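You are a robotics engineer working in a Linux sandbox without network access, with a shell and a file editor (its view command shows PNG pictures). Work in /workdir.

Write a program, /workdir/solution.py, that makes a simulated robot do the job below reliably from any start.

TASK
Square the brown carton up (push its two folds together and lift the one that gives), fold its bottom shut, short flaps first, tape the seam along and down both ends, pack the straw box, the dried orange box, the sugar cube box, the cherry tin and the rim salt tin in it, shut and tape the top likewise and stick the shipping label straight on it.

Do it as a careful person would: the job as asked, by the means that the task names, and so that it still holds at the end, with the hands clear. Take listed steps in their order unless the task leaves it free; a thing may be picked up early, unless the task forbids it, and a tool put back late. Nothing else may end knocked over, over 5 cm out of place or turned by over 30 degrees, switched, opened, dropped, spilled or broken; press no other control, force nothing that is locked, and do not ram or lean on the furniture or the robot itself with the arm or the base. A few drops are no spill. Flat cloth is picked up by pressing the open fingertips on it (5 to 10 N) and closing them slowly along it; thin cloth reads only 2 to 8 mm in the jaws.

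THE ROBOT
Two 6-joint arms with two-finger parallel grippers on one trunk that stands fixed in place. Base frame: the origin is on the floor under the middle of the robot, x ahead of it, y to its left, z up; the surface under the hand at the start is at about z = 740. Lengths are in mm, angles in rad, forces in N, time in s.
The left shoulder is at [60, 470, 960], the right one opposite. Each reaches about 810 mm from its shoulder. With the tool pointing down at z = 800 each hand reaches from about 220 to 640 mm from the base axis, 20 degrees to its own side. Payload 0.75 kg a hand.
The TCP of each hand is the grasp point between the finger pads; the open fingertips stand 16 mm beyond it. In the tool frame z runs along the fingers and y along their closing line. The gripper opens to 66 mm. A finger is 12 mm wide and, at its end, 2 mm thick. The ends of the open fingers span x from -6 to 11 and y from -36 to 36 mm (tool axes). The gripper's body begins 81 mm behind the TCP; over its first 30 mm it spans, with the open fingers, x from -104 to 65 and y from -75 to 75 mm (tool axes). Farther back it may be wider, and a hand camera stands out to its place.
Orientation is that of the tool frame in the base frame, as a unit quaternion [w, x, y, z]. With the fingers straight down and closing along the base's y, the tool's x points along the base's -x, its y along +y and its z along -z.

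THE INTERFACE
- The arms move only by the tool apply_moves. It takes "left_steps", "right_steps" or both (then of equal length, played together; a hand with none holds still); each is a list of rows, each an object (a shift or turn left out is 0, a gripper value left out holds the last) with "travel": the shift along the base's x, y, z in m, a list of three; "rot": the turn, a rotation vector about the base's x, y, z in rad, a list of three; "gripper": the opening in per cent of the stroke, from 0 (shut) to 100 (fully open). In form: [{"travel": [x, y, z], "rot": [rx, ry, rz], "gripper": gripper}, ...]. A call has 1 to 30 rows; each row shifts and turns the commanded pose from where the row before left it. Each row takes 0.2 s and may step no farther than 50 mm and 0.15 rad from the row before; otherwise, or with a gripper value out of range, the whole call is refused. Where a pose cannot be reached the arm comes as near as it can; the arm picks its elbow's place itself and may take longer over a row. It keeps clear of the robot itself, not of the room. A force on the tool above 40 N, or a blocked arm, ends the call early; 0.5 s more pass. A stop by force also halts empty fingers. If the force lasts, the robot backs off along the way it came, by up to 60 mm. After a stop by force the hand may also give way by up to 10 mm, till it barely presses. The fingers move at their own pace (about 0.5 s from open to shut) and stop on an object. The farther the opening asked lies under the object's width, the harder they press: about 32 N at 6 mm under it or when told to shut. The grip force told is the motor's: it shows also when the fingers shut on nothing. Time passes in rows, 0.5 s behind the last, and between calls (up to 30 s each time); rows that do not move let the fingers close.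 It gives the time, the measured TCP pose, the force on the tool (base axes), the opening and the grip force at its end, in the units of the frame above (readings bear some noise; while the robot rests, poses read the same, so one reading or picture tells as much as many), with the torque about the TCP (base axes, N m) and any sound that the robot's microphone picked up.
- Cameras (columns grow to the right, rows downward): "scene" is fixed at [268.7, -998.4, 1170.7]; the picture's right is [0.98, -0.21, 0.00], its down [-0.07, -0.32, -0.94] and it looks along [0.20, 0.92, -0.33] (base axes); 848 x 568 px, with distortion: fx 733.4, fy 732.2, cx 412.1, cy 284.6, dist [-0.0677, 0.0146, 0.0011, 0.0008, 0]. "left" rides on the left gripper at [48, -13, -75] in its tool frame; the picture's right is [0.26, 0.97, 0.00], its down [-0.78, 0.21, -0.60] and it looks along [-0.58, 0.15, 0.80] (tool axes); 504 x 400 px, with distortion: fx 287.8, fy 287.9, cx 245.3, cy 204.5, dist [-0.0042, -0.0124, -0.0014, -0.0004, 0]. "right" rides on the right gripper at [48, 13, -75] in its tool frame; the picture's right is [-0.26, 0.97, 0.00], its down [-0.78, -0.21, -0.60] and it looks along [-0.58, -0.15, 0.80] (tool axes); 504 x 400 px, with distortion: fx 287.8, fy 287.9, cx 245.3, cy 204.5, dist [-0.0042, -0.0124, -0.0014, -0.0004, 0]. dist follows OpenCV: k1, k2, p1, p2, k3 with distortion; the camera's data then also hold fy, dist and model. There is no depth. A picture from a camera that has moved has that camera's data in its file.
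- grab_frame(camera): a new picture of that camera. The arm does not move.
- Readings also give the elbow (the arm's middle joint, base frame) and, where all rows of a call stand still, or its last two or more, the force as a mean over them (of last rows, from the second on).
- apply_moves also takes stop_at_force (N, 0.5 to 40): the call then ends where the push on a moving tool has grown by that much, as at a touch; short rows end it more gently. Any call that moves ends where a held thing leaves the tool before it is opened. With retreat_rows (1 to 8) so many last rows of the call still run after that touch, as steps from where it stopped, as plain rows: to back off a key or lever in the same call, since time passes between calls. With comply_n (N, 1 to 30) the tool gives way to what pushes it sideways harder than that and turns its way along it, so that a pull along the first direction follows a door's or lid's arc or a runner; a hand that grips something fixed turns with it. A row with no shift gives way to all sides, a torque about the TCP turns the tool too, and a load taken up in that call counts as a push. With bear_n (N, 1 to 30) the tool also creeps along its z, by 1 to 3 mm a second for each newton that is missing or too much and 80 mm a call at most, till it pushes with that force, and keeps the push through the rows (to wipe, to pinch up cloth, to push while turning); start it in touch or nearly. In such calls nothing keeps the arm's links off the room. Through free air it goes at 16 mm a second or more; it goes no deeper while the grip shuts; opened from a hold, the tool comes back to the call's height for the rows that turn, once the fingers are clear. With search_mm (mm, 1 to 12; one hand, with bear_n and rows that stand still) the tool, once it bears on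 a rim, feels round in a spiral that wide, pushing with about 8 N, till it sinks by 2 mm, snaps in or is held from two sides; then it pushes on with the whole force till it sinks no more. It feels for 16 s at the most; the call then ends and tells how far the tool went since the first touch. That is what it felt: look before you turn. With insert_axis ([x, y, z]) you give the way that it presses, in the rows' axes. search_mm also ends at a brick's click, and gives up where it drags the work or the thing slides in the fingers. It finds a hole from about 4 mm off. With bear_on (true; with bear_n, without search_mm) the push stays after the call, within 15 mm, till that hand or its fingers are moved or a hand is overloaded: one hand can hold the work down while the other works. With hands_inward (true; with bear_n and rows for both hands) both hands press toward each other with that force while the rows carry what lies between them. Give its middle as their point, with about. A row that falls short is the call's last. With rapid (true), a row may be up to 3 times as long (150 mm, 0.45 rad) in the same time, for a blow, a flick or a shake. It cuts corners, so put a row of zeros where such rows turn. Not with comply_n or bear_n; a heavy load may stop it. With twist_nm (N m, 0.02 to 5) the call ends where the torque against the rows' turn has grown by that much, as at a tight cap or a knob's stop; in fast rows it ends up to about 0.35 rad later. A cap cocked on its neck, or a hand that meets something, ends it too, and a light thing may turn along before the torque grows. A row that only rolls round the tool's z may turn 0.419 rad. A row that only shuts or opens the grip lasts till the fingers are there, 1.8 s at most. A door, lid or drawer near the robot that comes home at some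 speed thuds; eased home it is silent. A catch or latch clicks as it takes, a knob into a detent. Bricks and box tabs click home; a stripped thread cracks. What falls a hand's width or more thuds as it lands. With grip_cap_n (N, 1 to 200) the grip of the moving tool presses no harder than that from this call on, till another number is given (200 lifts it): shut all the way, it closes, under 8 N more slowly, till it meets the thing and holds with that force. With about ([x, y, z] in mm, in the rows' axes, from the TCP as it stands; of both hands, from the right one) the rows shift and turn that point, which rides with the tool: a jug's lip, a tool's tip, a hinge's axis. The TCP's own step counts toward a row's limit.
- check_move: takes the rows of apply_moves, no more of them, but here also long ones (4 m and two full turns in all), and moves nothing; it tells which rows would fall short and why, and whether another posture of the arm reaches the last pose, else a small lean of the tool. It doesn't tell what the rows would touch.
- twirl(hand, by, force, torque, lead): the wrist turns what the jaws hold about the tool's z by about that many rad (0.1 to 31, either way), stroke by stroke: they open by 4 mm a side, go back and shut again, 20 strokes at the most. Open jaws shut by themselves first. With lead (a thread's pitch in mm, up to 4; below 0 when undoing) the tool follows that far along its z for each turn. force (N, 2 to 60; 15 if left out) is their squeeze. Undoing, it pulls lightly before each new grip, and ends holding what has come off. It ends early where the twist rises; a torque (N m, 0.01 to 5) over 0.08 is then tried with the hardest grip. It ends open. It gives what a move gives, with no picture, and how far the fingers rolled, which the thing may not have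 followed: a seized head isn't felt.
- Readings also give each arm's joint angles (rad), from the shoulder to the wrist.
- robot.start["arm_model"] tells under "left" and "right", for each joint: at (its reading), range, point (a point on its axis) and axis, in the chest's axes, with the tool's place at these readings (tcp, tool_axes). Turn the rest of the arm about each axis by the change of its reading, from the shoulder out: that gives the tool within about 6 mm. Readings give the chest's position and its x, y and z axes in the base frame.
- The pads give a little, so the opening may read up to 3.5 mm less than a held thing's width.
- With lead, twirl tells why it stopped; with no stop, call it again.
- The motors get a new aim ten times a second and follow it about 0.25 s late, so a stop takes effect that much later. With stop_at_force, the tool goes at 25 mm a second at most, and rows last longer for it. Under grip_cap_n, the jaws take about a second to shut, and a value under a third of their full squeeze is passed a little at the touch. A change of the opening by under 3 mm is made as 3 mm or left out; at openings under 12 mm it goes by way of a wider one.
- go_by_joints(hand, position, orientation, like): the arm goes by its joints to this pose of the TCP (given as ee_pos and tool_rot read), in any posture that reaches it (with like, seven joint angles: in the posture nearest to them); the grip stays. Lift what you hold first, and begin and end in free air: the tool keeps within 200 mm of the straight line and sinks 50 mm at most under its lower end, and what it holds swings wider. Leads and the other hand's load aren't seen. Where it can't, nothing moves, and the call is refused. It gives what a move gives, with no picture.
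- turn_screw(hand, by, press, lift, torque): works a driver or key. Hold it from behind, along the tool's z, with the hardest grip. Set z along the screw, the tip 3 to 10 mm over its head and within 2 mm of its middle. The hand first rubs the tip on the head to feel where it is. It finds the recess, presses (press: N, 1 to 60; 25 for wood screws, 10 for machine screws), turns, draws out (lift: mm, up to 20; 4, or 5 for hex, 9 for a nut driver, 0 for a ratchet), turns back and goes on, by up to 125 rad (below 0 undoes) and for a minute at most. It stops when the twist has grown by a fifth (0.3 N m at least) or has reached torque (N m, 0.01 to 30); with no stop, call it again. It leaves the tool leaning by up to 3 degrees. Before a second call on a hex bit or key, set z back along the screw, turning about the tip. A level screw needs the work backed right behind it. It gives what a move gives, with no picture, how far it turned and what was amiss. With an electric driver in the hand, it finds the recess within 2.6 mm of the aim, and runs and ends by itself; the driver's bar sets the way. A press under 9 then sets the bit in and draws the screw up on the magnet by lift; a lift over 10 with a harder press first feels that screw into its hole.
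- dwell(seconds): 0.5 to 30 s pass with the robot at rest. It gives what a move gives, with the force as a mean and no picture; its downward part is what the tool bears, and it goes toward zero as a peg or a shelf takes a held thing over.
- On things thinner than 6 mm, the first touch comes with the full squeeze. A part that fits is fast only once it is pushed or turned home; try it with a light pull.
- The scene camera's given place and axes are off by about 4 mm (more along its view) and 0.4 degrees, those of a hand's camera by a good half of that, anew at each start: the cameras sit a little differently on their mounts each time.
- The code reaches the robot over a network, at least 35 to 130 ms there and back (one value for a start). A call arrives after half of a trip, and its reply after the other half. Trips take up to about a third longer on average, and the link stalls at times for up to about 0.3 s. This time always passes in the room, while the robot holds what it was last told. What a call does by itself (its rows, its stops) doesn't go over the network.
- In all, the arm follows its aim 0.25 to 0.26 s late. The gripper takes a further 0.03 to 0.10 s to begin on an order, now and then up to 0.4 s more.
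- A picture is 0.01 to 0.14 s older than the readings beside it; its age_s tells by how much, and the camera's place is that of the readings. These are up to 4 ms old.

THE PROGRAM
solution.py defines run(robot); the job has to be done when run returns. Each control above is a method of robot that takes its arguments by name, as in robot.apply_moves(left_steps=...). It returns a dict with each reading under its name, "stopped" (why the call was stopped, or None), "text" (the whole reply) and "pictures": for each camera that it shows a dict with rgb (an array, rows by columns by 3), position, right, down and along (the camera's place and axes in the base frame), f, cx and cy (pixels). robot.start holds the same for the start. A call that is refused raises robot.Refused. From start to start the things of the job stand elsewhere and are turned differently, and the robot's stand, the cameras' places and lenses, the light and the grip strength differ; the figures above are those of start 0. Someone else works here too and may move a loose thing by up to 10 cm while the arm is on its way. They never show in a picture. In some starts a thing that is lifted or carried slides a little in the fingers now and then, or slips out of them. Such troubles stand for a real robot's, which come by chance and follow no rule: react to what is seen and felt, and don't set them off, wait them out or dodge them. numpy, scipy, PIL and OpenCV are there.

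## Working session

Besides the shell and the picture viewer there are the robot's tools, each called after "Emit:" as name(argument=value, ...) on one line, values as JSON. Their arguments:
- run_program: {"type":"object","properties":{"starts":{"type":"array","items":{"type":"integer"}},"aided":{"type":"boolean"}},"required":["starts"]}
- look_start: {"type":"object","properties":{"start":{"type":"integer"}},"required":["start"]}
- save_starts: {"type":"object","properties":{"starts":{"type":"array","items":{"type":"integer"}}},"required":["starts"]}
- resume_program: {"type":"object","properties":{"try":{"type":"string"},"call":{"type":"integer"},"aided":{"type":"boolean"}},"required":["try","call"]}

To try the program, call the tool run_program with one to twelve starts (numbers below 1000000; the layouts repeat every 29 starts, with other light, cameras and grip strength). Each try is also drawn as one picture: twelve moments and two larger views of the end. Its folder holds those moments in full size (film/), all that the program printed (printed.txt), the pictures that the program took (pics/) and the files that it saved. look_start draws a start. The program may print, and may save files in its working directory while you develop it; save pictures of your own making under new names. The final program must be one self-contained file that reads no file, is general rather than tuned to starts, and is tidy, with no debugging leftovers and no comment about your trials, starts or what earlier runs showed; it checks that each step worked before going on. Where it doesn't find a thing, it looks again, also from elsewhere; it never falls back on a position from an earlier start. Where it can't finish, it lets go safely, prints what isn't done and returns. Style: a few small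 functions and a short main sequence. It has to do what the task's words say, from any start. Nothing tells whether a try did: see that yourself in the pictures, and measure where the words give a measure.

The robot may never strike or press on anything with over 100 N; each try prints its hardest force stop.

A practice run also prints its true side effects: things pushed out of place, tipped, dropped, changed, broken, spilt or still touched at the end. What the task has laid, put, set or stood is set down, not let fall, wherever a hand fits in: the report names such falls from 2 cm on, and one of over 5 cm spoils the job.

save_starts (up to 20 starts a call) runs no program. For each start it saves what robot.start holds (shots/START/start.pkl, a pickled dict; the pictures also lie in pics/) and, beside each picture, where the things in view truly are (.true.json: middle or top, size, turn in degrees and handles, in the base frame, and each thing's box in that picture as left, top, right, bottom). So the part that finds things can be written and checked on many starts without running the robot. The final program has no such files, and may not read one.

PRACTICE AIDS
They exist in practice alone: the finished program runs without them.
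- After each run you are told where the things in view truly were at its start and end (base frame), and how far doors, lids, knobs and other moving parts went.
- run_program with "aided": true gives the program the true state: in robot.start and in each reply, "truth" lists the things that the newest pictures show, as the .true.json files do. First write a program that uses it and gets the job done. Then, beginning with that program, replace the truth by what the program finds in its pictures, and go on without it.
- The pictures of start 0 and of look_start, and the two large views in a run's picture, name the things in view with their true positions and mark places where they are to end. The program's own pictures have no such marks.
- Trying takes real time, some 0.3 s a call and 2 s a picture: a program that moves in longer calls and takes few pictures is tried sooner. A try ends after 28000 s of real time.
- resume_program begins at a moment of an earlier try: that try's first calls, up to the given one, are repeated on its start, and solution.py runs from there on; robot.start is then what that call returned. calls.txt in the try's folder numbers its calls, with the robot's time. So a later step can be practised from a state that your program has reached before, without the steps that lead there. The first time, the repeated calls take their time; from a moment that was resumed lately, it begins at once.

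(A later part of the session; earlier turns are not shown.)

Emit:
run_program(starts=[11,6,12,9,19,2], aided=true)

```text
start 11: the program crashed; ended at 305 s after 160 calls; force stops 5, the hardest at 40 N; side effects: none; picture: runs/087_start11/film.png
truly, at the start (base frame, mm): straw box middle [314.0, 294.0, 753.0], turned 51.0 degrees; brown carton inside top [317.0, -9.0, 828.0], turned -63.0 degrees; dried orange box middle [441.0, 288.0, 757.0], turned -171.0 degrees; sugar cube box middle [576.0, 175.0, 755.0], turned 166.0 degrees; cherry tin middle [422.0, 422.0, 760.0], turned -68.0 degrees; rim salt tin middle [553.0, 364.0, 754.0], turned -127.0 degrees; shipping label middle [564.0, -554.0, 815.0], turned -58.0 degrees; brown carton back bottom flap middle [350.0, -183.0, 752.0], turned to 0.0 degrees (shut 90.0, open 0.0); brown carton back wall middle [433.0, -140.0, 752.0], turned to 178.0 degrees (shut 90.0, open 0.0); brown carton front bottom flap middle [273.0, -31.0, 742.0], turned to 0.0 degrees (shut 90.0, open 0.0); brown carton left bottom flap middle [261.0, 2.0, 749.0], turned to 0.0 degrees (shut 90.0, open 0.0); brown carton left wall middle [341.0, 43.0, 749.0], turned to 2.0 degrees (shut 90.0, open 0.0); brown carton right bottom flap middle [369.0, -212.0, 745.0], turned to -0.0 degrees (shut 90.0, open 0.0); brown carton back top flap middle [517.0, -98.0, 752.0], turned to 0.0 degrees (shut 90.0, open 0.0); brown carton front top flap middle [441.0, 54.0, 742.0], turned to 0.0 degrees (shut 90.0, open 0.0); brown carton left top flap middle [421.0, 83.0, 749.0], turned to 0.0 degrees (shut 90.0, open 0.0)
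truly, at the end (base frame, mm): brown carton middle [393.0, 4.0, 742.0], turned -70.0 degrees; straw box middle [314.0, 294.0, 753.0], turned 51.0 degrees; brown carton inside top [351.0, -12.0, 828.0], turned -70.0 degrees; dried orange box middle [441.0, 288.0, 757.0], turned -171.0 degrees; sugar cube box middle [485.0, 197.0, 755.0], turned 124.0 degrees; cherry tin middle [422.0, 422.0, 760.0], turned -68.0 degrees; rim salt tin middle [553.0, 364.0, 754.0], turned -127.0 degrees; shipping label middle [564.0, -554.0, 815.0], turned -58.0 degrees; red tape gun middle [478.0, -366.0, 769.0], turned -1.0 degrees; brown carton right bottom flap middle [380.0, -220.0, 745.0], turned to 0.0 degrees (shut 90.0, open 0.0); brown carton back bottom flap middle [364.0, -188.0, 751.0], turned to 0.3 degrees (shut 90.0, open 0.0); grooved post middle [293.0, -765.0, 797.0], turned 0.0 degrees; label feeder middle [586.0, -540.0, 777.0], turned -58.0 degrees
truly, parts that move: brown carton back bottom flap turns from 90 (shut) to 0 (open) degrees: 0 at the start, 0 to 0.4 on the way, 0.3 at the end; brown carton back wall turns from 90 (shut) to 0 (open) degrees: 178 at the start, 178 to 178 on the way, 178 at the end; brown carton front bottom flap turns from 90 (shut) to 0 (open) degrees: 0 at the start, -0.1 to 0 on the way, 0 at the end; brown carton left bottom flap turns from 90 (shut) to 0 (open) degrees: 0 at the start, 0 to 0.1 on the way, 0.1 at the end; brown carton left wall turns from 90 (shut) to 0 (open) degrees: 2 at the start, 2 to 2 on the way, 2 at the end; brown carton right bottom flap turns from 90 (shut) to 0 (open) degrees: -0 at the start, -0.1 to -0 on the way, 0 at the end; brown carton back top flap turns from 90 (shut) to 0 (open) degrees: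 0 at the start, 0 to 0.4 on the way, 0.3 at the end; brown carton front top flap turns from 90 (shut) to 0 (open) degrees: 0 at the start, 0 to 0.1 on the way, 0.1 at the end
red one']
Trying again, as a move was cut short: stopped in row 4 (left hand): the force on the tool passed its limit at 40 N (the readings are from after the stop); the commanded pose is now the measured one.
#112 located [404.  -68.8 746.2] 26.0 sq 1.7 [] m 0.88 | #112  front [369.0, 3.0, 742.0] -65.0 0 in [329.0, -16.0, 829.0] -65.0 lw=2.0
#119 touch front [368.0, 5.0, 746.0] -65.0 2 in [329.0, -17.0, 833.0] -65.0 lw=2.0
  #120 >> ['stopped in row 6 (left hand): the force on the tool passed its limit at 40 N (the readings are from after the stop); the commanded pose is now the measured one']
Trying again, as a move was cut short: stopped in row 6 (left hand): the force on the tool passed its limit at 40 N (the readings are from after the stop); the commanded pose is now the measured one.
#130 located [410.1 -68.2 746.4] 23.7 sq 1.9 [] m 0.96 | #130  front [378.0, 5.0, 742.0] -67.0 0 in [337.0, -13.0, 828.0] -67.0 lw=2.0
#135 touch =
#136 pressed front [378.0, 3.0, 742.0] -67.0 0 in [337.0, -15.0, 829.0] -67.0 lw=2.0
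  #137 >> ['stopped in row 2 (left hand): the force on the tool passed its limit at 40 N (the readings are from after the stop); the commanded pose is now the measured one']
Trying again, as a move was cut short: stopped in row 2 (left hand): the force on the tool passed its limit at 40 N (the readings are from after the stop); the commanded pose is now the measured one.
#147 located [416.4 -70.6 746.1] 22.3 sq 1.7 [] m 0.86 | #147  front [386.0, 3.0, 742.0] -69.0 0 in [345.0, -13.0, 828.0] -69.0 lw=2.0
#152 touch front [385.0, 6.0, 742.0] -68.0 0 in [344.0, -11.0, 829.0] -68.0 lw=2.0
  #153 >> ['stopped in row 6 (left hand): the force on the tool passed its limit at 40 N (the readings are from after the stop); the commanded pose is now the measured one']
Trying again, as a move was cut short: stopped in row 6 (left hand): the force on the tool passed its limit at 40 N (the readings are from after the stop); the commanded pose is now the measured one.
Traceback (most recent call last):
  File "solution.py", line 7, in run
    make_room(g,b); erect(g,b)
                    ~~~~~^^^^^
  File "/workdir/job.py", line 218, in erect
    raise Failed("the carton could not be squared up")
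core.Failed: the carton could not be squared up

start 6: the program ran to its end; ended at 252 s after 117 calls; force stops 0; side effects: none; picture: runs/087_start6/film.png
truly, at the start (base frame, mm): brown carton middle [402.0, -54.0, 742.0], turned -77.0 degrees; straw box middle [377.0, 319.0, 753.0], turned -81.0 degrees; brown carton inside top [359.0, -65.0, 828.0], turned -77.0 degrees; dried orange box middle [309.0, 134.0, 757.0], turned -173.0 degrees; sugar cube box middle [448.0, 216.0, 755.0], turned 85.0 degrees; cherry tin middle [577.0, 90.0, 760.0], turned -151.0 degrees; rim salt tin middle [546.0, 237.0, 754.0], turned 73.0 degrees; shipping label middle [442.0, -594.0, 815.0], turned -56.0 degrees; brown carton back bottom flap middle [350.0, -241.0, 752.0], turned to 0.0 degrees (shut 90.0, open 0.0); brown carton back wall middle [441.0, -220.0, 752.0], turned to 178.0 degrees (shut 90.0, open 0.0); brown carton front bottom flap middle [311.0, -76.0, 742.0], turned to 0.0 degrees (shut 90.0, open 0.0); brown carton back top flap middle [532.0, -198.0, 752.0], turned to 0.0 degrees (shut 90.0, open 0.0); brown carton left bottom flap middle [306.0, -41.0, 749.0], turned to 0.0 degrees (shut 90.0, open 0.0); brown carton left wall middle [394.0, -20.0, 749.0], turned to 2.0 degrees (shut 90.0, open 0.0); brown carton front top flap middle [493.0, -33.0, 742.0], turned to 0.0 degrees (shut 90.0, open 0.0); brown carton left top flap middle [481.0, 0.0, 749.0], turned to 0.0 degrees (shut 90.0, open 0.0)
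truly, at the end (base frame, mm): brown carton middle [323.0, -34.0, 876.0], turned -87.0 degrees; straw box middle [377.0, 319.0, 753.0], turned -81.0 degrees; brown carton inside top [410.0, -28.0, 921.0], turned -87.0 degrees; dried orange box middle [322.0, 218.0, 757.0], turned -60.0 degrees; sugar cube box middle [448.0, 216.0, 755.0], turned 85.0 degrees; cherry tin middle [577.0, 90.0, 760.0], turned -151.0 degrees; rim salt tin middle [546.0, 237.0, 754.0], turned 73.0 degrees; shipping label middle [442.0, -594.0, 815.0], turned -56.0 degrees; brown carton left bottom flap middle [403.0, 91.0, 966.0], turned to -0.0 degrees (shut 90.0, open 0.0); brown carton right bottom flap middle [417.0, -152.0, 966.0], turned to -0.0 degrees (shut 90.0, open 0.0); brown carton front bottom flap middle [323.0, -34.0, 970.0], turned to 0.0 degrees (shut 90.0, open 0.0); brown carton left wall middle [403.0, 91.0, 876.0], turned to 88.6 degrees (shut 90.0, open 0.0); brown carton right wall middle [417.0, -152.0, 876.0], turned to 88.6 degrees (shut 90.0, open 0.0); brown carton back bottom flap middle [497.0, -27.0, 970.0], turned to 0.0 degrees (shut 90.0, open 0.0); brown carton back wall middle [497.0, -27.0, 876.0], turned to 91.4 degrees (shut 90.0, open 0.0); brown carton left top flap middle [403.0, 91.0, 787.0], turned to -0.0 degrees (shut 90.0, open 0.0)
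truly, parts that move: brown carton back bottom flap turns from 90 (shut) to 0 (open) degrees: 0 at the start, 0 to 0 on the way, 0 at the end; brown carton back wall turns from 90 (shut) to 0 (open) degrees: 178 at the start, 45 to 178 on the way, 91.4 at the end; brown carton front bottom flap turns from 90 (shut) to 0 (open) degrees: 0 at the start, 0 to 0 on the way, 0 at the end; brown carton back top flap turns from 90 (shut) to 0 (open) degrees: 0 at the start, 0 to 0 on the way, 0 at the end; brown carton left bottom flap turns from 90 (shut) to 0 (open) degrees: 0 at the start, 0 to 0 on the way, -0 at the end; brown carton left wall turns from 90 (shut) to 0 (open) degrees: 2 at the start, 2 to 135 on the way, 88.6 at the end; brown carton front top flap turns from 90 (shut) to 0 (open) degrees: 0 at the start, 0 to 1 on the way, 1 at the end; brown carton left top flap turns from 90 (shut) to 0 (open) degrees: 0 at the start, 0 to 0 on the way, -0 at the end
survey agreement 0.92
[ 426. -136.] [[410.0, -30.0, 3.0], [410.0, -70.0, 60.0], [390.0, 11.0, 75.0]]
== mark bench at call 51
#54 dried  seen true [309.0, 134.0, 757.0] -173.0 tilt 0  est [316.3 133.8   7.7] score 0.63 m 0.75
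#60 dried  gripped true [309.0, 135.0, 757.0] -173.0 tilt 0  w 50.8 e [-0.6  1.8 -1.5] F [-1. -0.  6.] held [315.7 135.7 755.5]
#62 dried  lifted true [312.0, 134.0, 983.0] -173.0 tilt 0  w 50.2 e [ 1.4 -0.  -0.5] F [ 1. -1. -5.] held [317.7 133.8 981.5]
#67 dried  over true [321.0, 218.0, 793.0] -60.0 tilt 1  w 50.2 e [-0.9  0.3 -0.5] F [ 4. -5. -6.]
#68 dried  down true [322.0, 218.0, 759.0] -60.0 tilt 0  w 50.2 e [0.3 0.1 1.2] F [ 1. -2.  3.]
#70 dried  left true [322.0, 218.0, 757.0] -60.0 tilt 0  w 64.2 e [ 1.5 -1.9  0.7] F [-0. -1. -5.]
== mark cleared at call 75
#78 located [ 425.8 -134.7  746.6] 13.4 sq 2.0 [] m 0.86 | #78  front [402.0, -54.0, 742.0] -77.0 0 in [359.0, -65.0, 828.0] -77.0 lw=2.0
#85 touch =
#86 pressed front [403.0, -55.0, 742.0] -77.0 0 in [360.0, -65.0, 829.0] -77.0 lw=2.0
#87 10 front [403.0, -55.0, 742.0] -77.0 0 in [359.0, -66.0, 829.0] -77.0 lw=9.2
#88 25 front [404.0, -56.0, 742.0] -77.0 0 in [360.0, -66.0, 829.0] -77.0 lw=26.7
#89 35 front [404.0, -56.0, 742.0] -77.0 0 in [361.0, -67.0, 829.0] -77.0 lw=34.5
apart [-4.7 -3.4 -1.5] [-5.2 -3.1 -7.6]
#90 45 front [404.0, -57.0, 742.0] -77.0 0 in [361.0, -67.0, 829.0] -77.0 lw=39.1
#91 85 front [412.0, -96.0, 744.0] -78.0 1 in [369.0, -107.0, 831.0] -78.0 lw=88.1
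#94 105 front [412.0, -93.0, 742.0] -79.0 0 in [368.0, -102.0, 829.0] -79.0 lw=106.6
#96 135 front [412.0, -94.0, 742.0] -79.0 0 in [368.0, -102.0, 829.0] -79.0 fT=1 lw=135.0
#102 located [414.9 -84.8 828.4] 10.6 sq 93.7 [] m 0.83 | #102  front [412.0, -92.0, 742.0] -80.0 0 in [368.0, -100.0, 828.0] -80.0 lw=93.6 rw=93.6
== mark square at call 102
#103 above =
#107 near =
#109 grip front [413.0, -88.0, 742.0] -80.0 0 in [369.0, -96.0, 829.0] -80.0 lw=90.5 rw=90.5
#110 lifted front [413.0, -87.0, 832.0] -80.0 0 in [369.0, -95.0, 918.0] -80.0 lw=90.0 rw=90.0
#111 turned front [321.0, -35.0, 918.0] -86.0 89 in [407.0, -29.0, 964.0] -86.0 lw=87.9 rw=87.9
#112 down front [322.0, -34.0, 878.0] -86.0 90 in [408.0, -29.0, 923.0] -86.0 lw=88.3 rw=88.3
#114 free front [323.0, -34.0, 876.0] -87.0 90 in [410.0, -28.0, 921.0] -87.0 lw=88.6 rw=88.6
== mark stood at call 114
#117 located [414.  -29.3 877. ] 3.7 sq 91.7 [ 2.  0. -0. -0.] m 0.86 | #117  =

start 12: the program crashed; ended at 561 s after 242 calls; force stops 0; side effects: none; picture: runs/087_start12/film.png
truly, at the start (base frame, mm): brown carton middle [483.0, -50.0, 742.0], turned -105.0 degrees; straw box middle [305.0, 193.0, 753.0], turned -84.0 degrees; brown carton inside top [440.0, -38.0, 828.0], turned -105.0 degrees; dried orange box middle [647.0, 266.0, 757.0], turned 161.0 degrees; sugar cube box middle [479.0, 191.0, 755.0], turned 87.0 degrees; cherry tin middle [421.0, 322.0, 760.0], turned 55.0 degrees; rim salt tin middle [537.0, 365.0, 754.0], turned -148.0 degrees; shipping label middle [386.0, -570.0, 815.0], turned -115.0 degrees; brown carton front bottom flap middle [392.0, -26.0, 742.0], turned to 0.0 degrees (shut 90.0, open 0.0); brown carton back bottom flap middle [349.0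, -190.0, 752.0], turned to 0.0 degrees (shut 90.0, open 0.0); brown carton left bottom flap middle [405.0, 7.0, 749.0], turned to 0.0 degrees (shut 90.0, open 0.0); brown carton right bottom flap middle [344.0, -225.0, 745.0], turned to -0.0 degrees (shut 90.0, open 0.0); brown carton back wall middle [440.0, -214.0, 752.0], turned to 178.0 degrees (shut 90.0, open 0.0); brown carton left wall middle [492.0, -16.0, 749.0], turned to 2.0 degrees (shut 90.0, open 0.0); brown carton front top flap middle [574.0, -74.0, 742.0], turned to 0.0 degrees (shut 90.0, open 0.0); brown carton left top flap middle [579.0, -39.0, 749.0], turned to 0.0 degrees (shut 90.0, open 0.0)
truly, at the end (base frame, mm): brown carton middle [471.0, -91.0, 742.0], turned -106.0 degrees; straw box middle [363.0, 261.0, 753.0], turned 120.0 degrees; brown carton inside top [428.0, -79.0, 828.0], turned -106.0 degrees; dried orange box middle [647.0, 266.0, 757.0], turned 161.0 degrees; sugar cube box middle [479.0, 191.0, 755.0], turned 87.0 degrees; cherry tin middle [421.0, 322.0, 760.0], turned 55.0 degrees; rim salt tin middle [537.0, 365.0, 754.0], turned -148.0 degrees; shipping label middle [386.0, -570.0, 815.0], turned -115.0 degrees; brown carton back wall middle [474.0, -81.0, 915.0], turned to 86.5 degrees (shut 90.0, open 0.0); brown carton right wall middle [439.0, -203.0, 829.0], turned to 93.5 degrees (shut 90.0, open 0.0); brown carton back top flap middle [564.0, -107.0, 915.0], turned to 0.3 degrees (shut 90.0, open 0.0); brown carton right top flap middle [525.0, -228.0, 828.0], turned to 0.0 degrees (shut 90.0, open 0.0); brown carton left wall middle [506.0, 31.0, 828.0], turned to 93.5 degrees (shut 90.0, open 0.0); brown carton back bottom flap middle [383.0, -55.0, 915.0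], turned to 0.3 degrees (shut 90.0, open 0.0); brown carton right bottom flap middle [352.0, -178.0, 828.0], turned to 0.1 degrees (shut 90.0, open 0.0); brown carton left bottom flap middle [419.0, 56.0, 828.0], turned to 0.2 degrees (shut 90.0, open 0.0)
truly, parts that move: brown carton front bottom flap turns from 90 (shut) to 0 (open) degrees: 0 at the start, 0 to 0.3 on the way, 0.3 at the end; brown carton back bottom flap turns from 90 (shut) to 0 (open) degrees: 0 at the start, 0 to 0.4 on the way, 0.3 at the end; brown carton left bottom flap turns from 90 (shut) to 0 (open) degrees: 0 at the start, 0 to 0.2 on the way, 0.2 at the end; brown carton right bottom flap turns from 90 (shut) to 0 (open) degrees: -0 at the start, -0.1 to 0.1 on the way, 0.1 at the end; brown carton back wall turns from 90 (shut) to 0 (open) degrees: 178 at the start, 45 to 178 on the way, 86.5 at the end; brown carton left wall turns from 90 (shut) to 0 (open) degrees: 2 at the start, 2 to 135 on the way, 93.5 at the end; brown carton front top flap turns from 90 (shut) to 0 (open) degrees: 0 at the start, 0 to 0.8 on the way, 0.8 at the end; brown carton left top flap turns from 90 (shut) to 0 (open) degrees: 0 at the start, 0 to 0.2 on the way, 0.2 at the end
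[441.0, -31.0, 828.0] -104.0 lw=2.0 rw=2.0
#186 85 front [482.0, -56.0, 742.0] -105.0 0 in [439.0, -45.0, 828.0] -105.0 lw=2.0 rw=2.0
#189 105 front [481.0, -53.0, 742.0] -104.0 0 in [438.0, -42.0, 828.0] -104.0 lw=2.0 rw=2.0
#191 135 front [481.0, -53.0, 742.0] -104.0 0 in [438.0, -42.0, 828.0] -104.0 lw=2.0
#197 located [ 462.4 -135.7  746.6] -13.7 sq 2.0 [] m 0.92 | #197  =
#204 touch front [480.0, -54.0, 742.0] -104.0 0 in [437.0, -43.0, 828.0] -104.0 lw=2.0
#205 pressed front [483.0, -53.0, 742.0] -104.0 0 in [439.0, -42.0, 829.0] -104.0 lw=2.0
#206 10 front [484.0, -52.0, 749.0] -104.0 4 in [442.0, -36.0, 836.0] -104.0 lw=2.0
#207 25 front [486.0, -49.0, 762.0] -104.0 10 in [446.0, -24.0, 848.0] -104.0 lw=2.0
#208 35 front [487.0, -46.0, 768.0] -104.0 13 in [448.0, -17.0, 852.0] -104.0 lw=2.1
apart [-1.6  0.4 -2.3] [-3.1 17.1 -4.9]
#209 45 front [492.0, -32.0, 770.0] -105.0 14 in [454.0, -1.0, 854.0] -105.0 lw=2.0
#210 85 front [481.0, -59.0, 742.0] -105.0 0 in [438.0, -47.0, 828.0] -105.0 lw=2.0
#213 105 front [480.0, -53.0, 742.0] -104.0 0 in [436.0, -42.0, 828.0] -104.0 lw=2.0
#215 135 =
#221 located [ 461.5 -136.1  746.6] -13.5 sq 2.0 [] m 0.89 | #221  =
#228 touch front [479.0, -56.0, 742.0] -104.0 0 in [436.0, -45.0, 829.0] -104.0 lw=2.0
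#229 pressed front [486.0, -52.0, 742.0] -104.0 0 in [443.0, -41.0, 829.0] -104.0 lw=2.1
#230 10 front [487.0, -50.0, 742.0] -104.0 0 in [443.0, -40.0, 829.0] -104.0 lw=10.7
#231 25 front [487.0, -50.0, 742.0] -104.0 0 in [444.0, -40.0, 829.0] -104.0 lw=30.3
#232 35 front [486.0, -51.0, 743.0] -105.0 0 in [443.0, -40.0, 829.0] -105.0 lw=37.3
apart [ 0.4  0.8 -4.8] [  1.2  -2.  -15.6]
#233 45 front [483.0, -52.0, 742.0] -105.0 0 in [440.0, -41.0, 829.0] -105.0 lw=39.0
#234 85 front [470.0, -95.0, 745.0] -105.0 1 in [426.0, -85.0, 831.0] -105.0 lw=88.8
#237 105 front [469.0, -94.0, 742.0] -106.0 0 in [426.0, -82.0, 828.0] -106.0 lw=107.4
#239 135 front [470.0, -92.0, 742.0] -106.0 0 in [428.0, -80.0, 828.0] -106.0 lw=135.0
Traceback (most recent call last):
  File "solution.py", line 7, in run
    make_room(g,b); erect(g,b)
                    ~~~~~^^^^^
  File "/workdir/job.py", line 218, in erect
    raise Failed("the carton could not be squared up")
core.Failed: the carton could not be squared up

start 9: the program crashed; ended at 501 s after 216 calls; force stops 1, the hardest at 40 N; side effects: none; picture: runs/087_start9/film.png
truly, at the start (base frame, mm): brown carton middle [525.0, 185.0, 742.0], turned -90.0 degrees; straw box middle [383.0, 546.0, 753.0], turned -90.0 degrees; brown carton inside top [480.0, 185.0, 828.0], turned -90.0 degrees; dried orange box middle [704.0, 212.0, 757.0], turned -92.0 degrees; sugar cube box middle [499.0, 435.0, 755.0], turned 97.0 degrees; cherry tin middle [638.0, 438.0, 760.0], turned 84.0 degrees; rim salt tin middle [607.0, 576.0, 754.0], turned 12.0 degrees; shipping label middle [615.0, -355.0, 815.0], turned -90.0 degrees; brown carton back bottom flap middle [431.0, 15.0, 752.0], turned to 0.0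 degrees (shut 90.0, open 0.0); brown carton right bottom flap middle [435.0, -20.0, 745.0], turned to -0.0 degrees (shut 90.0, open 0.0); brown carton front bottom flap middle [431.0, 185.0, 742.0], turned to 0.0 degrees (shut 90.0, open 0.0); brown carton back wall middle [525.0, 15.0, 752.0], turned to 178.0 degrees (shut 90.0, open 0.0); brown carton left bottom flap middle [435.0, 220.0, 749.0], turned to 0.0 degrees (shut 90.0, open 0.0); brown carton left wall middle [525.0, 220.0, 749.0], turned to 2.0 degrees (shut 90.0, open 0.0); brown carton back top flap middle [619.0, 15.0, 752.0], turned to 0.0 degrees (shut 90.0, open 0.0); red tape gun middle [564.0, -213.0, 769.0], turned 5.0 degrees
truly, at the end (base frame, mm): brown carton middle [481.0, -85.0, 742.0], turned -86.0 degrees; straw box middle [383.0, 546.0, 753.0], turned -90.0 degrees; brown carton inside top [437.0, -88.0, 828.0], turned -86.0 degrees; dried orange box middle [440.0, 391.0, 757.0], turned -73.0 degrees; sugar cube box middle [533.0, 392.0, 755.0], turned -112.0 degrees; cherry tin middle [638.0, 438.0, 760.0], turned 84.0 degrees; rim salt tin middle [607.0, 576.0, 754.0], turned 12.0 degrees; shipping label middle [666.0, -513.0, 815.0], turned -41.0 degrees; grooved post middle [393.0, -615.0, 797.0], turned 0.0 degrees; brown carton right bottom flap middle [406.0, -296.0, 745.0], turned to -0.1 degrees (shut 90.0, open 0.0); brown carton back bottom flap middle [399.0, -261.0, 751.0], turned to 0.4 degrees (shut 90.0, open 0.0); grooved post middle [395.0, -703.0, 797.0], turned -90.0 degrees; light bar middle [312.0, -665.0, 748.0], turned -90.0 degrees; pink star pane middle [478.0, -676.0, 799.0], turned -85.0 degrees; red tape gun middle [556.0, -487.0, 769.0], turned 57.0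 degrees; mirror pane middle [523.0, -676.0, 799.0], turned -87.0 degrees
truly, parts that move: brown carton back bottom flap turns from 90 (shut) to 0 (open) degrees: 0 at the start, 0 to 0.4 on the way, 0.4 at the end; brown carton right bottom flap turns from 90 (shut) to 0 (open) degrees: -0 at the start, -0.1 to -0 on the way, -0.1 at the end; brown carton front bottom flap turns from 90 (shut) to 0 (open) degrees: 0 at the start, 0 to 0.1 on the way, 0 at the end; brown carton back wall turns from 90 (shut) to 0 (open) degrees: 178 at the start, 177.9 to 178 on the way, 178 at the end; brown carton left bottom flap turns from 90 (shut) to 0 (open) degrees: 0 at the start, 0 to 0.2 on the way, 0.2 at the end; brown carton left wall turns from 90 (shut) to 0 (open) degrees: 2 at the start, 2 to 2.1 on the way, 2 at the end; brown carton back top flap turns from 90 (shut) to 0 (open) degrees: 0 at the start, 0 to 0.9 on the way, 0.4 at the end; brown carton left top flap turns from 90 (shut) to 0 (open) degrees: 0 at the start, 0 to 0.2 on the way, 0.2 at the end
4.3] [ -9.5 -11.6  -5.2]
#160 45 front [508.0, 76.0, 742.0] -82.0 0 in [464.0, 69.0, 829.0] -82.0 lw=2.0 rw=2.0
#161 85 front [511.0, -69.0, 743.0] -92.0 0 in [466.0, -68.0, 829.0] -92.0 lw=2.0 rw=2.0
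#164 105 front [460.0, -81.0, 742.0] -82.0 0 in [416.0, -87.0, 828.0] -82.0 lw=2.0 rw=2.0
#166 135 =
#172 located [ 466.2 -167.5  746.7] 7.8 sq 2.1 [] m 0.78 | #172  front [460.0, -81.0, 742.0] -82.0 0 in [416.0, -87.0, 828.0] -82.0 lw=2.0
#179 touch front [460.0, -82.0, 742.0] -82.0 0 in [416.0, -88.0, 828.0] -82.0 lw=2.0
#180 pressed front [460.0, -84.0, 742.0] -82.0 0 in [416.0, -91.0, 829.0] -82.0 lw=2.0
#181 10 front [457.0, -66.0, 742.0] -84.0 0 in [413.0, -71.0, 828.0] -84.0 lw=2.0
#182 25 =
#183 35 =
apart [-6.9 -6.6  1.5] [-10.5 -24.5   9.1]
#184 45 front [460.0, -64.0, 742.0] -85.0 0 in [416.0, -68.0, 828.0] -85.0 lw=2.0
#185 85 front [468.0, -91.0, 742.0] -86.0 0 in [423.0, -94.0, 828.0] -86.0 lw=2.0
#188 105 front [465.0, -86.0, 742.0] -86.0 0 in [421.0, -90.0, 828.0] -86.0 lw=2.0
#190 135 =
#196 located [ 468.4 -172.8  746.7] 4.4 sq 2.1 [] m 0.92 | #196  =
#203 touch front [466.0, -87.0, 742.0] -86.0 0 in [421.0, -91.0, 828.0] -86.0 lw=2.0
#204 pressed front [465.0, -92.0, 742.0] -85.0 0 in [421.0, -96.0, 829.0] -85.0 lw=2.0
#205 10 front [464.0, -92.0, 747.0] -86.0 2 in [419.0, -92.0, 833.0] -86.0 lw=2.0
#206 25 front [464.0, -91.0, 759.0] -86.0 9 in [419.0, -82.0, 845.0] -86.0 lw=2.0
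#207 35 front [465.0, -89.0, 765.0] -86.0 11 in [419.0, -75.0, 850.0] -86.0 lw=2.0
apart [-7.8 -5.2  0.5] [-6.3 11.2  2.2]
#208 45 front [468.0, -84.0, 768.0] -86.0 13 in [422.0, -68.0, 852.0] -86.0 lw=2.0
  #209 >> ['stopped in row 10 (left hand): the force on the tool passed its limit at 40 N (the readings are from after the stop); the commanded pose is now the measured one']
Trying again, as a move was cut short: stopped in row 10 (left hand): the force on the tool passed its limit at 40 N (the readings are from after the stop); the commanded pose is now the measured one.
Traceback (most recent call last):
  File "solution.py", line 7, in run
    make_room(g,b); erect(g,b)
                    ~~~~~^^^^^
  File "/workdir/job.py", line 218, in erect
    raise Failed("the carton could not be squared up")
core.Failed: the carton could not be squared up

start 19: the program ran to its end; ended at 284 s after 134 calls; force stops 0; side effects: none; picture: runs/087_start19/film.png
truly, at the start (base frame, mm): brown carton middle [375.0, -15.0, 742.0], turned -90.0 degrees; straw box middle [330.0, 192.0, 753.0], turned -117.0 degrees; brown carton inside top [330.0, -15.0, 828.0], turned -90.0 degrees; dried orange box middle [557.0, 307.0, 757.0], turned -117.0 degrees; sugar cube box middle [553.0, -103.0, 755.0], turned -68.0 degrees; cherry tin middle [418.0, 332.0, 760.0], turned 9.0 degrees; rim salt tin middle [458.0, 171.0, 754.0], turned -150.0 degrees; shipping label middle [465.0, -555.0, 815.0], turned -90.0 degrees; brown carton back wall middle [375.0, -185.0, 752.0], turned to 178.0 degrees (shut 90.0, open 0.0); brown carton back bottom flap middle [281.0, -185.0, 752.0], turned to 0.0 degrees (shut 90.0, open 0.0); brown carton right wall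 middle [375.0, -220.0, 745.0], turned to 2.0 degrees (shut 90.0, open 0.0); brown carton right bottom flap middle [285.0, -220.0, 745.0], turned to -0.0 degrees (shut 90.0, open 0.0); brown carton front bottom flap middle [281.0, -15.0, 742.0], turned to 0.0 degrees (shut 90.0, open 0.0); brown carton left wall middle [375.0, 20.0, 749.0], turned to 2.0 degrees (shut 90.0, open 0.0); brown carton left bottom flap middle [285.0, 20.0, 749.0], turned to 0.0 degrees (shut 90.0, open 0.0); brown carton back top flap middle [469.0, -185.0, 752.0], turned to 0.0 degrees (shut 90.0, open 0.0)
truly, at the end (base frame, mm): brown carton middle [323.0, -34.0, 876.0], turned -86.0 degrees; straw box middle [330.0, 192.0, 753.0], turned -117.0 degrees; brown carton inside top [409.0, -28.0, 921.0], turned -86.0 degrees; dried orange box middle [557.0, 307.0, 757.0], turned -117.0 degrees; rim salt tin middle [458.0, 171.0, 754.0], turned -150.0 degrees; shipping label middle [465.0, -555.0, 815.0], turned -90.0 degrees; brown carton left bottom flap middle [400.0, 90.0, 966.0], turned to -0.0 degrees (shut 90.0, open 0.0); brown carton right bottom flap middle [419.0, -153.0, 966.0], turned to 0.0 degrees (shut 90.0, open 0.0); brown carton front bottom flap middle [323.0, -34.0, 970.0], turned to 0.2 degrees (shut 90.0, open 0.0); brown carton left wall middle [400.0, 90.0, 876.0], turned to 87.1 degrees (shut 90.0, open 0.0); brown carton right wall middle [419.0, -153.0, 876.0], turned to 87.1 degrees (shut 90.0, open 0.0); brown carton back bottom flap middle [496.0, -29.0, 970.0], turned to 0.0 degrees (shut 90.0, open 0.0); brown carton back wall middle [496.0, -29.0, 876.0], turned to 92.9 degrees (shut 90.0, open 0.0); brown carton left top flap middle [400.0, 90.0, 787.0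], turned to -0.0 degrees (shut 90.0, open 0.0); brown carton right top flap middle [418.0, -153.0, 787.0], turned to -0.0 degrees (shut 90.0, open 0.0); brown carton front top flap middle [323.0, -34.0, 783.0], turned to 0.6 degrees (shut 90.0, open 0.0)
truly, parts that move: brown carton back wall turns from 90 (shut) to 0 (open) degrees: 178 at the start, 45 to 178 on the way, 92.9 at the end; brown carton back bottom flap turns from 90 (shut) to 0 (open) degrees: 0 at the start, 0 to 0 on the way, 0 at the end; brown carton right wall turns from 90 (shut) to 0 (open) degrees: 2 at the start, 2 to 135 on the way, 87.1 at the end; brown carton right bottom flap turns from 90 (shut) to 0 (open) degrees: -0 at the start, -0 to -0 on the way, 0 at the end; brown carton front bottom flap turns from 90 (shut) to 0 (open) degrees: 0 at the start, 0 to 0.2 on the way, 0.2 at the end; brown carton left wall turns from 90 (shut) to 0 (open) degrees: 2 at the start, 2 to 135 on the way, 87.1 at the end; brown carton left bottom flap turns from 90 (shut) to 0 (open) degrees: 0 at the start, 0 to 0 on the way, -0 at the end; brown carton back top flap turns from 90 (shut) to 0 (open) degrees: 0 at the start, 0 to 0 on the way, 0 at the end
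. -8.  5.]
#73 sugar  left true [380.0, 9.0, 766.0] -77.0 tilt 2  w 62.6 e [ 0.1 -1.6 -1.1] F [-8. -8. -3.]
#79 sugar  seen true [380.0, 9.0, 766.0] -77.0 tilt 2  est [383.3  13.4 -77.4] score 0.84 m 1.01
#82 sugar  gripped true [381.0, 9.0, 766.0] -77.0 tilt 2  w 45.5 e [-0.1 -1.6 -0.5] F [-6.  9.  2.] held [383.1  11.8 765.5]
#84 sugar  lifted true [379.0, 9.0, 989.0] -77.0 tilt 2  w 45.5 e [ 1.3 -0.2 -2.5] F [-1.  3. -6.] held [384.5  13.3 988.5]
#90 sugar  over true [537.0, 189.0, 791.0] -90.0 tilt 2  w 45.5 e [0.4 0.8 0.2] F [-13.   6.   1.]
#91 sugar  down true [537.0, 177.0, 758.0] -90.0 tilt 2  w 45.5 e [-0.3  0.8  0.5] F [-12.   6.   3.]
#93 sugar  left true [537.0, 176.0, 755.0] -90.0 tilt 0  w 59.5 e [ 0.8 -0.4  0.4] F [-16.   8.  -6.]
== mark cleared at call 96
#99 located [378.  -97.5 746.6] 0.0 sq 2.0 [] m 0.82 | #99  front [375.0, -15.0, 742.0] -90.0 0 in [330.0, -15.0, 828.0] -90.0 lw=2.0 rw=2.0
#104 touch =
#105 pressed front [382.0, -16.0, 742.0] -91.0 0 in [337.0, -15.0, 829.0] -91.0 lw=2.0 rw=2.0
#106 10 front [382.0, -16.0, 742.0] -91.0 0 in [337.0, -15.0, 829.0] -91.0 lw=10.3 rw=10.3
#107 25 front [383.0, -16.0, 742.0] -90.0 0 in [339.0, -16.0, 829.0] -90.0 lw=26.9 rw=26.9
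#108 35 front [384.0, -16.0, 742.0] -90.0 0 in [339.0, -17.0, 829.0] -90.0 lw=34.9 rw=34.8
apart [-0.1  0.  -1.5] [ -4.1  -0.3 -10.3]
#109 45 front [384.0, -19.0, 742.0] -91.0 0 in [340.0, -19.0, 829.0] -91.0 lw=39.0 rw=38.9
#110 85 front [379.0, -88.0, 744.0] -91.0 1 in [335.0, -88.0, 831.0] -91.0 lw=88.0 rw=88.0
#113 105 front [381.0, -88.0, 742.0] -91.0 0 in [336.0, -87.0, 828.0] -91.0 lw=108.2 rw=108.2
#115 135 front [382.0, -84.0, 742.0] -92.0 0 in [338.0, -82.0, 828.0] -92.0 fT=1 lw=135.0 rw=135.0
#121 located [384.8 -75.8 828.4] -3.2 sq 93.6 [] m 0.78 | #121  front [381.0, -84.0, 742.0] -93.0 0 in [337.0, -81.0, 828.0] -93.0 lw=93.6 rw=93.6
== mark square at call 121
#122 above =
#124 near =
#126 grip front [386.0, -78.0, 742.0] -93.0 0 in [341.0, -76.0, 828.0] -93.0 lw=89.7 rw=89.7
#127 lifted front [384.0, -78.0, 830.0] -93.0 0 in [339.0, -76.0, 916.0] -93.0 lw=89.6 rw=89.6
#128 turned front [321.0, -35.0, 922.0] -85.0 89 in [407.0, -28.0, 967.0] -85.0 lw=86.2 rw=86.2
#129 down front [321.0, -34.0, 879.0] -86.0 89 in [407.0, -29.0, 925.0] -86.0 lw=87.0 rw=87.0
#131 free front [323.0, -34.0, 876.0] -86.0 90 in [409.0, -28.0, 921.0] -86.0 lw=87.1 rw=87.1
== mark stood at call 131
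#134 located [413.  -28.5 877. ] 3.6 sq 92.0 [ 1. -2.  1. -2.] m 0.75 | #134  =

start 2: the program crashed; ended at 202 s after 114 calls; force stops 0; side effects: kit sugar is still touched; picture: runs/087_start2/film.png
truly, at the start (base frame, mm): brown carton middle [475.0, 85.0, 742.0], turned -90.0 degrees; straw box middle [340.0, 437.0, 753.0], turned 76.0 degrees; brown carton inside top [430.0, 85.0, 828.0], turned -90.0 degrees; dried orange box middle [640.0, 332.0, 757.0], turned -175.0 degrees; sugar cube box middle [659.0, 132.0, 755.0], turned 44.0 degrees; cherry tin middle [532.0, 462.0, 760.0], turned 172.0 degrees; rim salt tin middle [610.0, 467.0, 754.0], turned -16.0 degrees; shipping label middle [565.0, -455.0, 815.0], turned -90.0 degrees; brown carton back bottom flap middle [381.0, -85.0, 752.0], turned to 0.0 degrees (shut 90.0, open 0.0); brown carton right bottom flap middle [385.0, -120.0, 745.0], turned to -0.0 degrees (shut 90.0, open 0.0); brown carton front bottom flap middle [381.0, 85.0, 742.0], turned to 0.0 degrees (shut 90.0, open 0.0); brown carton back wall middle [475.0, -85.0, 752.0], turned to 178.0 degrees (shut 90.0, open 0.0); brown carton left bottom flap middle [385.0, 120.0, 749.0], turned to 0.0 degrees (shut 90.0, open 0.0); brown carton left wall middle [475.0, 120.0, 749.0], turned to 2.0 degrees (shut 90.0, open 0.0); brown carton right wall middle [475.0, -120.0, 745.0], turned to 2.0 degrees (shut 90.0, open 0.0); brown carton left top flap middle [565.0, 120.0, 749.0], turned to 0.0 degrees (shut 90.0, open 0.0)
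truly, at the end (base frame, mm): straw box middle [340.0, 437.0, 753.0], turned 76.0 degrees; dried orange box middle [640.0, 332.0, 757.0], turned -175.0 degrees; sugar cube box middle [684.0, 90.0, 755.0], turned 34.0 degrees; cherry tin middle [532.0, 462.0, 760.0], turned 172.0 degrees; rim salt tin middle [610.0, 467.0, 754.0], turned -16.0 degrees; shipping label middle [565.0, -455.0, 815.0], turned -90.0 degrees; brown carton left top flap middle [565.0, 120.0, 749.0], turned to 0.0 degrees (shut 90.0, open 0.0); brown carton left wall middle [475.0, 120.0, 749.0], turned to 2.0 degrees (shut 90.0, open 0.0); brown carton back top flap middle [569.0, -85.0, 752.0], turned to 0.0 degrees (shut 90.0, open 0.0); leaflet middle [869.0, 0.0, 873.0], turned -90.0 degrees; brown carton right top flap middle [565.0, -120.0, 745.0], turned to -0.0 degrees (shut 90.0, open 0.0); brown carton back wall middle [475.0, -85.0, 752.0], turned to 178.0 degrees (shut 90.0, open 0.0); brown carton left bottom flap middle [385.0, 120.0, 749.0], turned to 0.0 degrees (shut 90.0, open 0.0); brown carton front bottom flap middle [381.0, 85.0, 742.0], turned to 0.0 degrees (shut 90.0, open 0.0); brown carton right wall middle [475.0, -120.0, 745.0], turned to 2.0 degrees (shut 90.0, open 0.0); brown carton back bottom flap middle [381.0, -85.0, 752.0], turned to 0.0 degrees (shut 90.0, open 0.0)
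truly, parts that move: brown carton back bottom flap turns from 90 (shut) to 0 (open) degrees: 0 at the start, 0 to 0 on the way, 0 at the end; brown carton right bottom flap turns from 90 (shut) to 0 (open) degrees: -0 at the start, -0 to -0 on the way, -0 at the end; brown carton front bottom flap turns from 90 (shut) to 0 (open) degrees: 0 at the start, 0 to 0 on the way, 0 at the end; brown carton back wall turns from 90 (shut) to 0 (open) degrees: 178 at the start, 178 to 178 on the way, 178 at the end; brown carton left bottom flap turns from 90 (shut) to 0 (open) degrees: 0 at the start, 0 to 0 on the way, 0 at the end; brown carton left wall turns from 90 (shut) to 0 (open) degrees: 2 at the start, 2 to 2 on the way, 2 at the end; brown carton right wall turns from 90 (shut) to 0 (open) degrees: 2 at the start, 2 to 2 on the way, 2 at the end; brown carton left top flap turns from 90 (shut) to 0 (open) degrees: 0 at the start, 0 to 0 on the way, 0 at the end
755.0] 44.0 tilt 0  w 0.0 e [ 9.6  1.  20. ] F [ 2.  0. 31.] held [689.6 126.1 775.7]
Trying again, as the fingers missed the sugar cube box.
#74 sugar  seen true [658.0, 133.0, 755.0] 44.0 tilt 0  est [657.8 130.3  45.5] score 0.74 m 0.81
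[70. 30. 46.]
#77 sugar  seen true [658.0, 133.0, 755.0] 44.0 tilt 0  est [ 655.8  133.7 -136. ] score 0.61 m 0.47
#82 sugar  gripped true [673.0, 110.0, 755.0] 39.0 tilt 0  w 0.0 e [3.1 1.  2.9] F [-0.  0.  3.] held [659.  134.6 765.9]
Trying again, as the fingers missed the sugar cube box.
#93 sugar  seen true [673.0, 110.0, 755.0] 39.0 tilt 0  est [675.8 103.4  38.3] score 0.86 m 0.78
[70. 46. 30.]
Trying again, as the sugar cube box is out of reach.
#104 sugar  seen true [673.0, 110.0, 755.0] 39.0 tilt 0  est [670.9 107.   42.1] score 0.74 m 0.75
[70. 30. 46.]
#107 sugar  seen true [673.0, 110.0, 755.0] 39.0 tilt 0  est [ 670.1  111.8 -142. ] score 0.62 m 0.47
#114 sugar  gripped true [684.0, 90.0, 755.0] 34.0 tilt 0  w 0.6 e [5.2 1.2 2.7] F [ 2. -2.  4.] held [675.3 113.2 765.8]
Traceback (most recent call last):
  File "solution.py", line 7, in run
    make_room(g,b); erect(g,b)
    ~~~~~~~~~^^^^^
  File "/workdir/job.py", line 200, in make_room
    persist(4, lambda attempt: clear(item), lambda: recover_item(rig, item))
    ~~~~~~~^^^^^^^^^^^^^^^^^^^^^^^^^^^^^^^^^^^^^^^^^^^^^^^^^^^^^^^^^^^^^^^^^
  File "/workdir/core.py", line 23, in persist
    return step(tries - 1)
  File "/workdir/job.py", line 200, in <lambda>
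    persist(4, lambda attempt: clear(item), lambda: recover_item(rig, item))
                               ~~~~~^^^^^^
  File "/workdir/job.py", line 197, in clear
    clear_away(rig, bench, item, (bench.flat, (274, 410, 20)))
    ~~~~~~~~~~^^^^^^^^^^^^^^^^^^^^^^^^^^^^^^^^^^^^^^^^^^^^^^^^
  File "/workdir/job.py", line 173, in clear_away
    move_item(rig, bench, left, item, obstacle, lambda grip: free_spot(left, bench, item, grip, obstacle))
    ~~~~~~~~~^^^^^^^^^^^^^^^^^^^^^^^^^^^^^^^^^^^^^^^^^^^^^^^^^^^^^^^^^^^^^^^^^^^^^^^^^^^^^^^^^^^^^^^^^^^^^
  File "/workdir/job.py", line 152, in move_item
    grip = pick_up(rig, arm, item, choose)
  File "/workdir/job.py", line 127, in pick_up
    raise Failed(f"the fingers missed the {item.name}")
core.Failed: the fingers missed the sugar cube box
```

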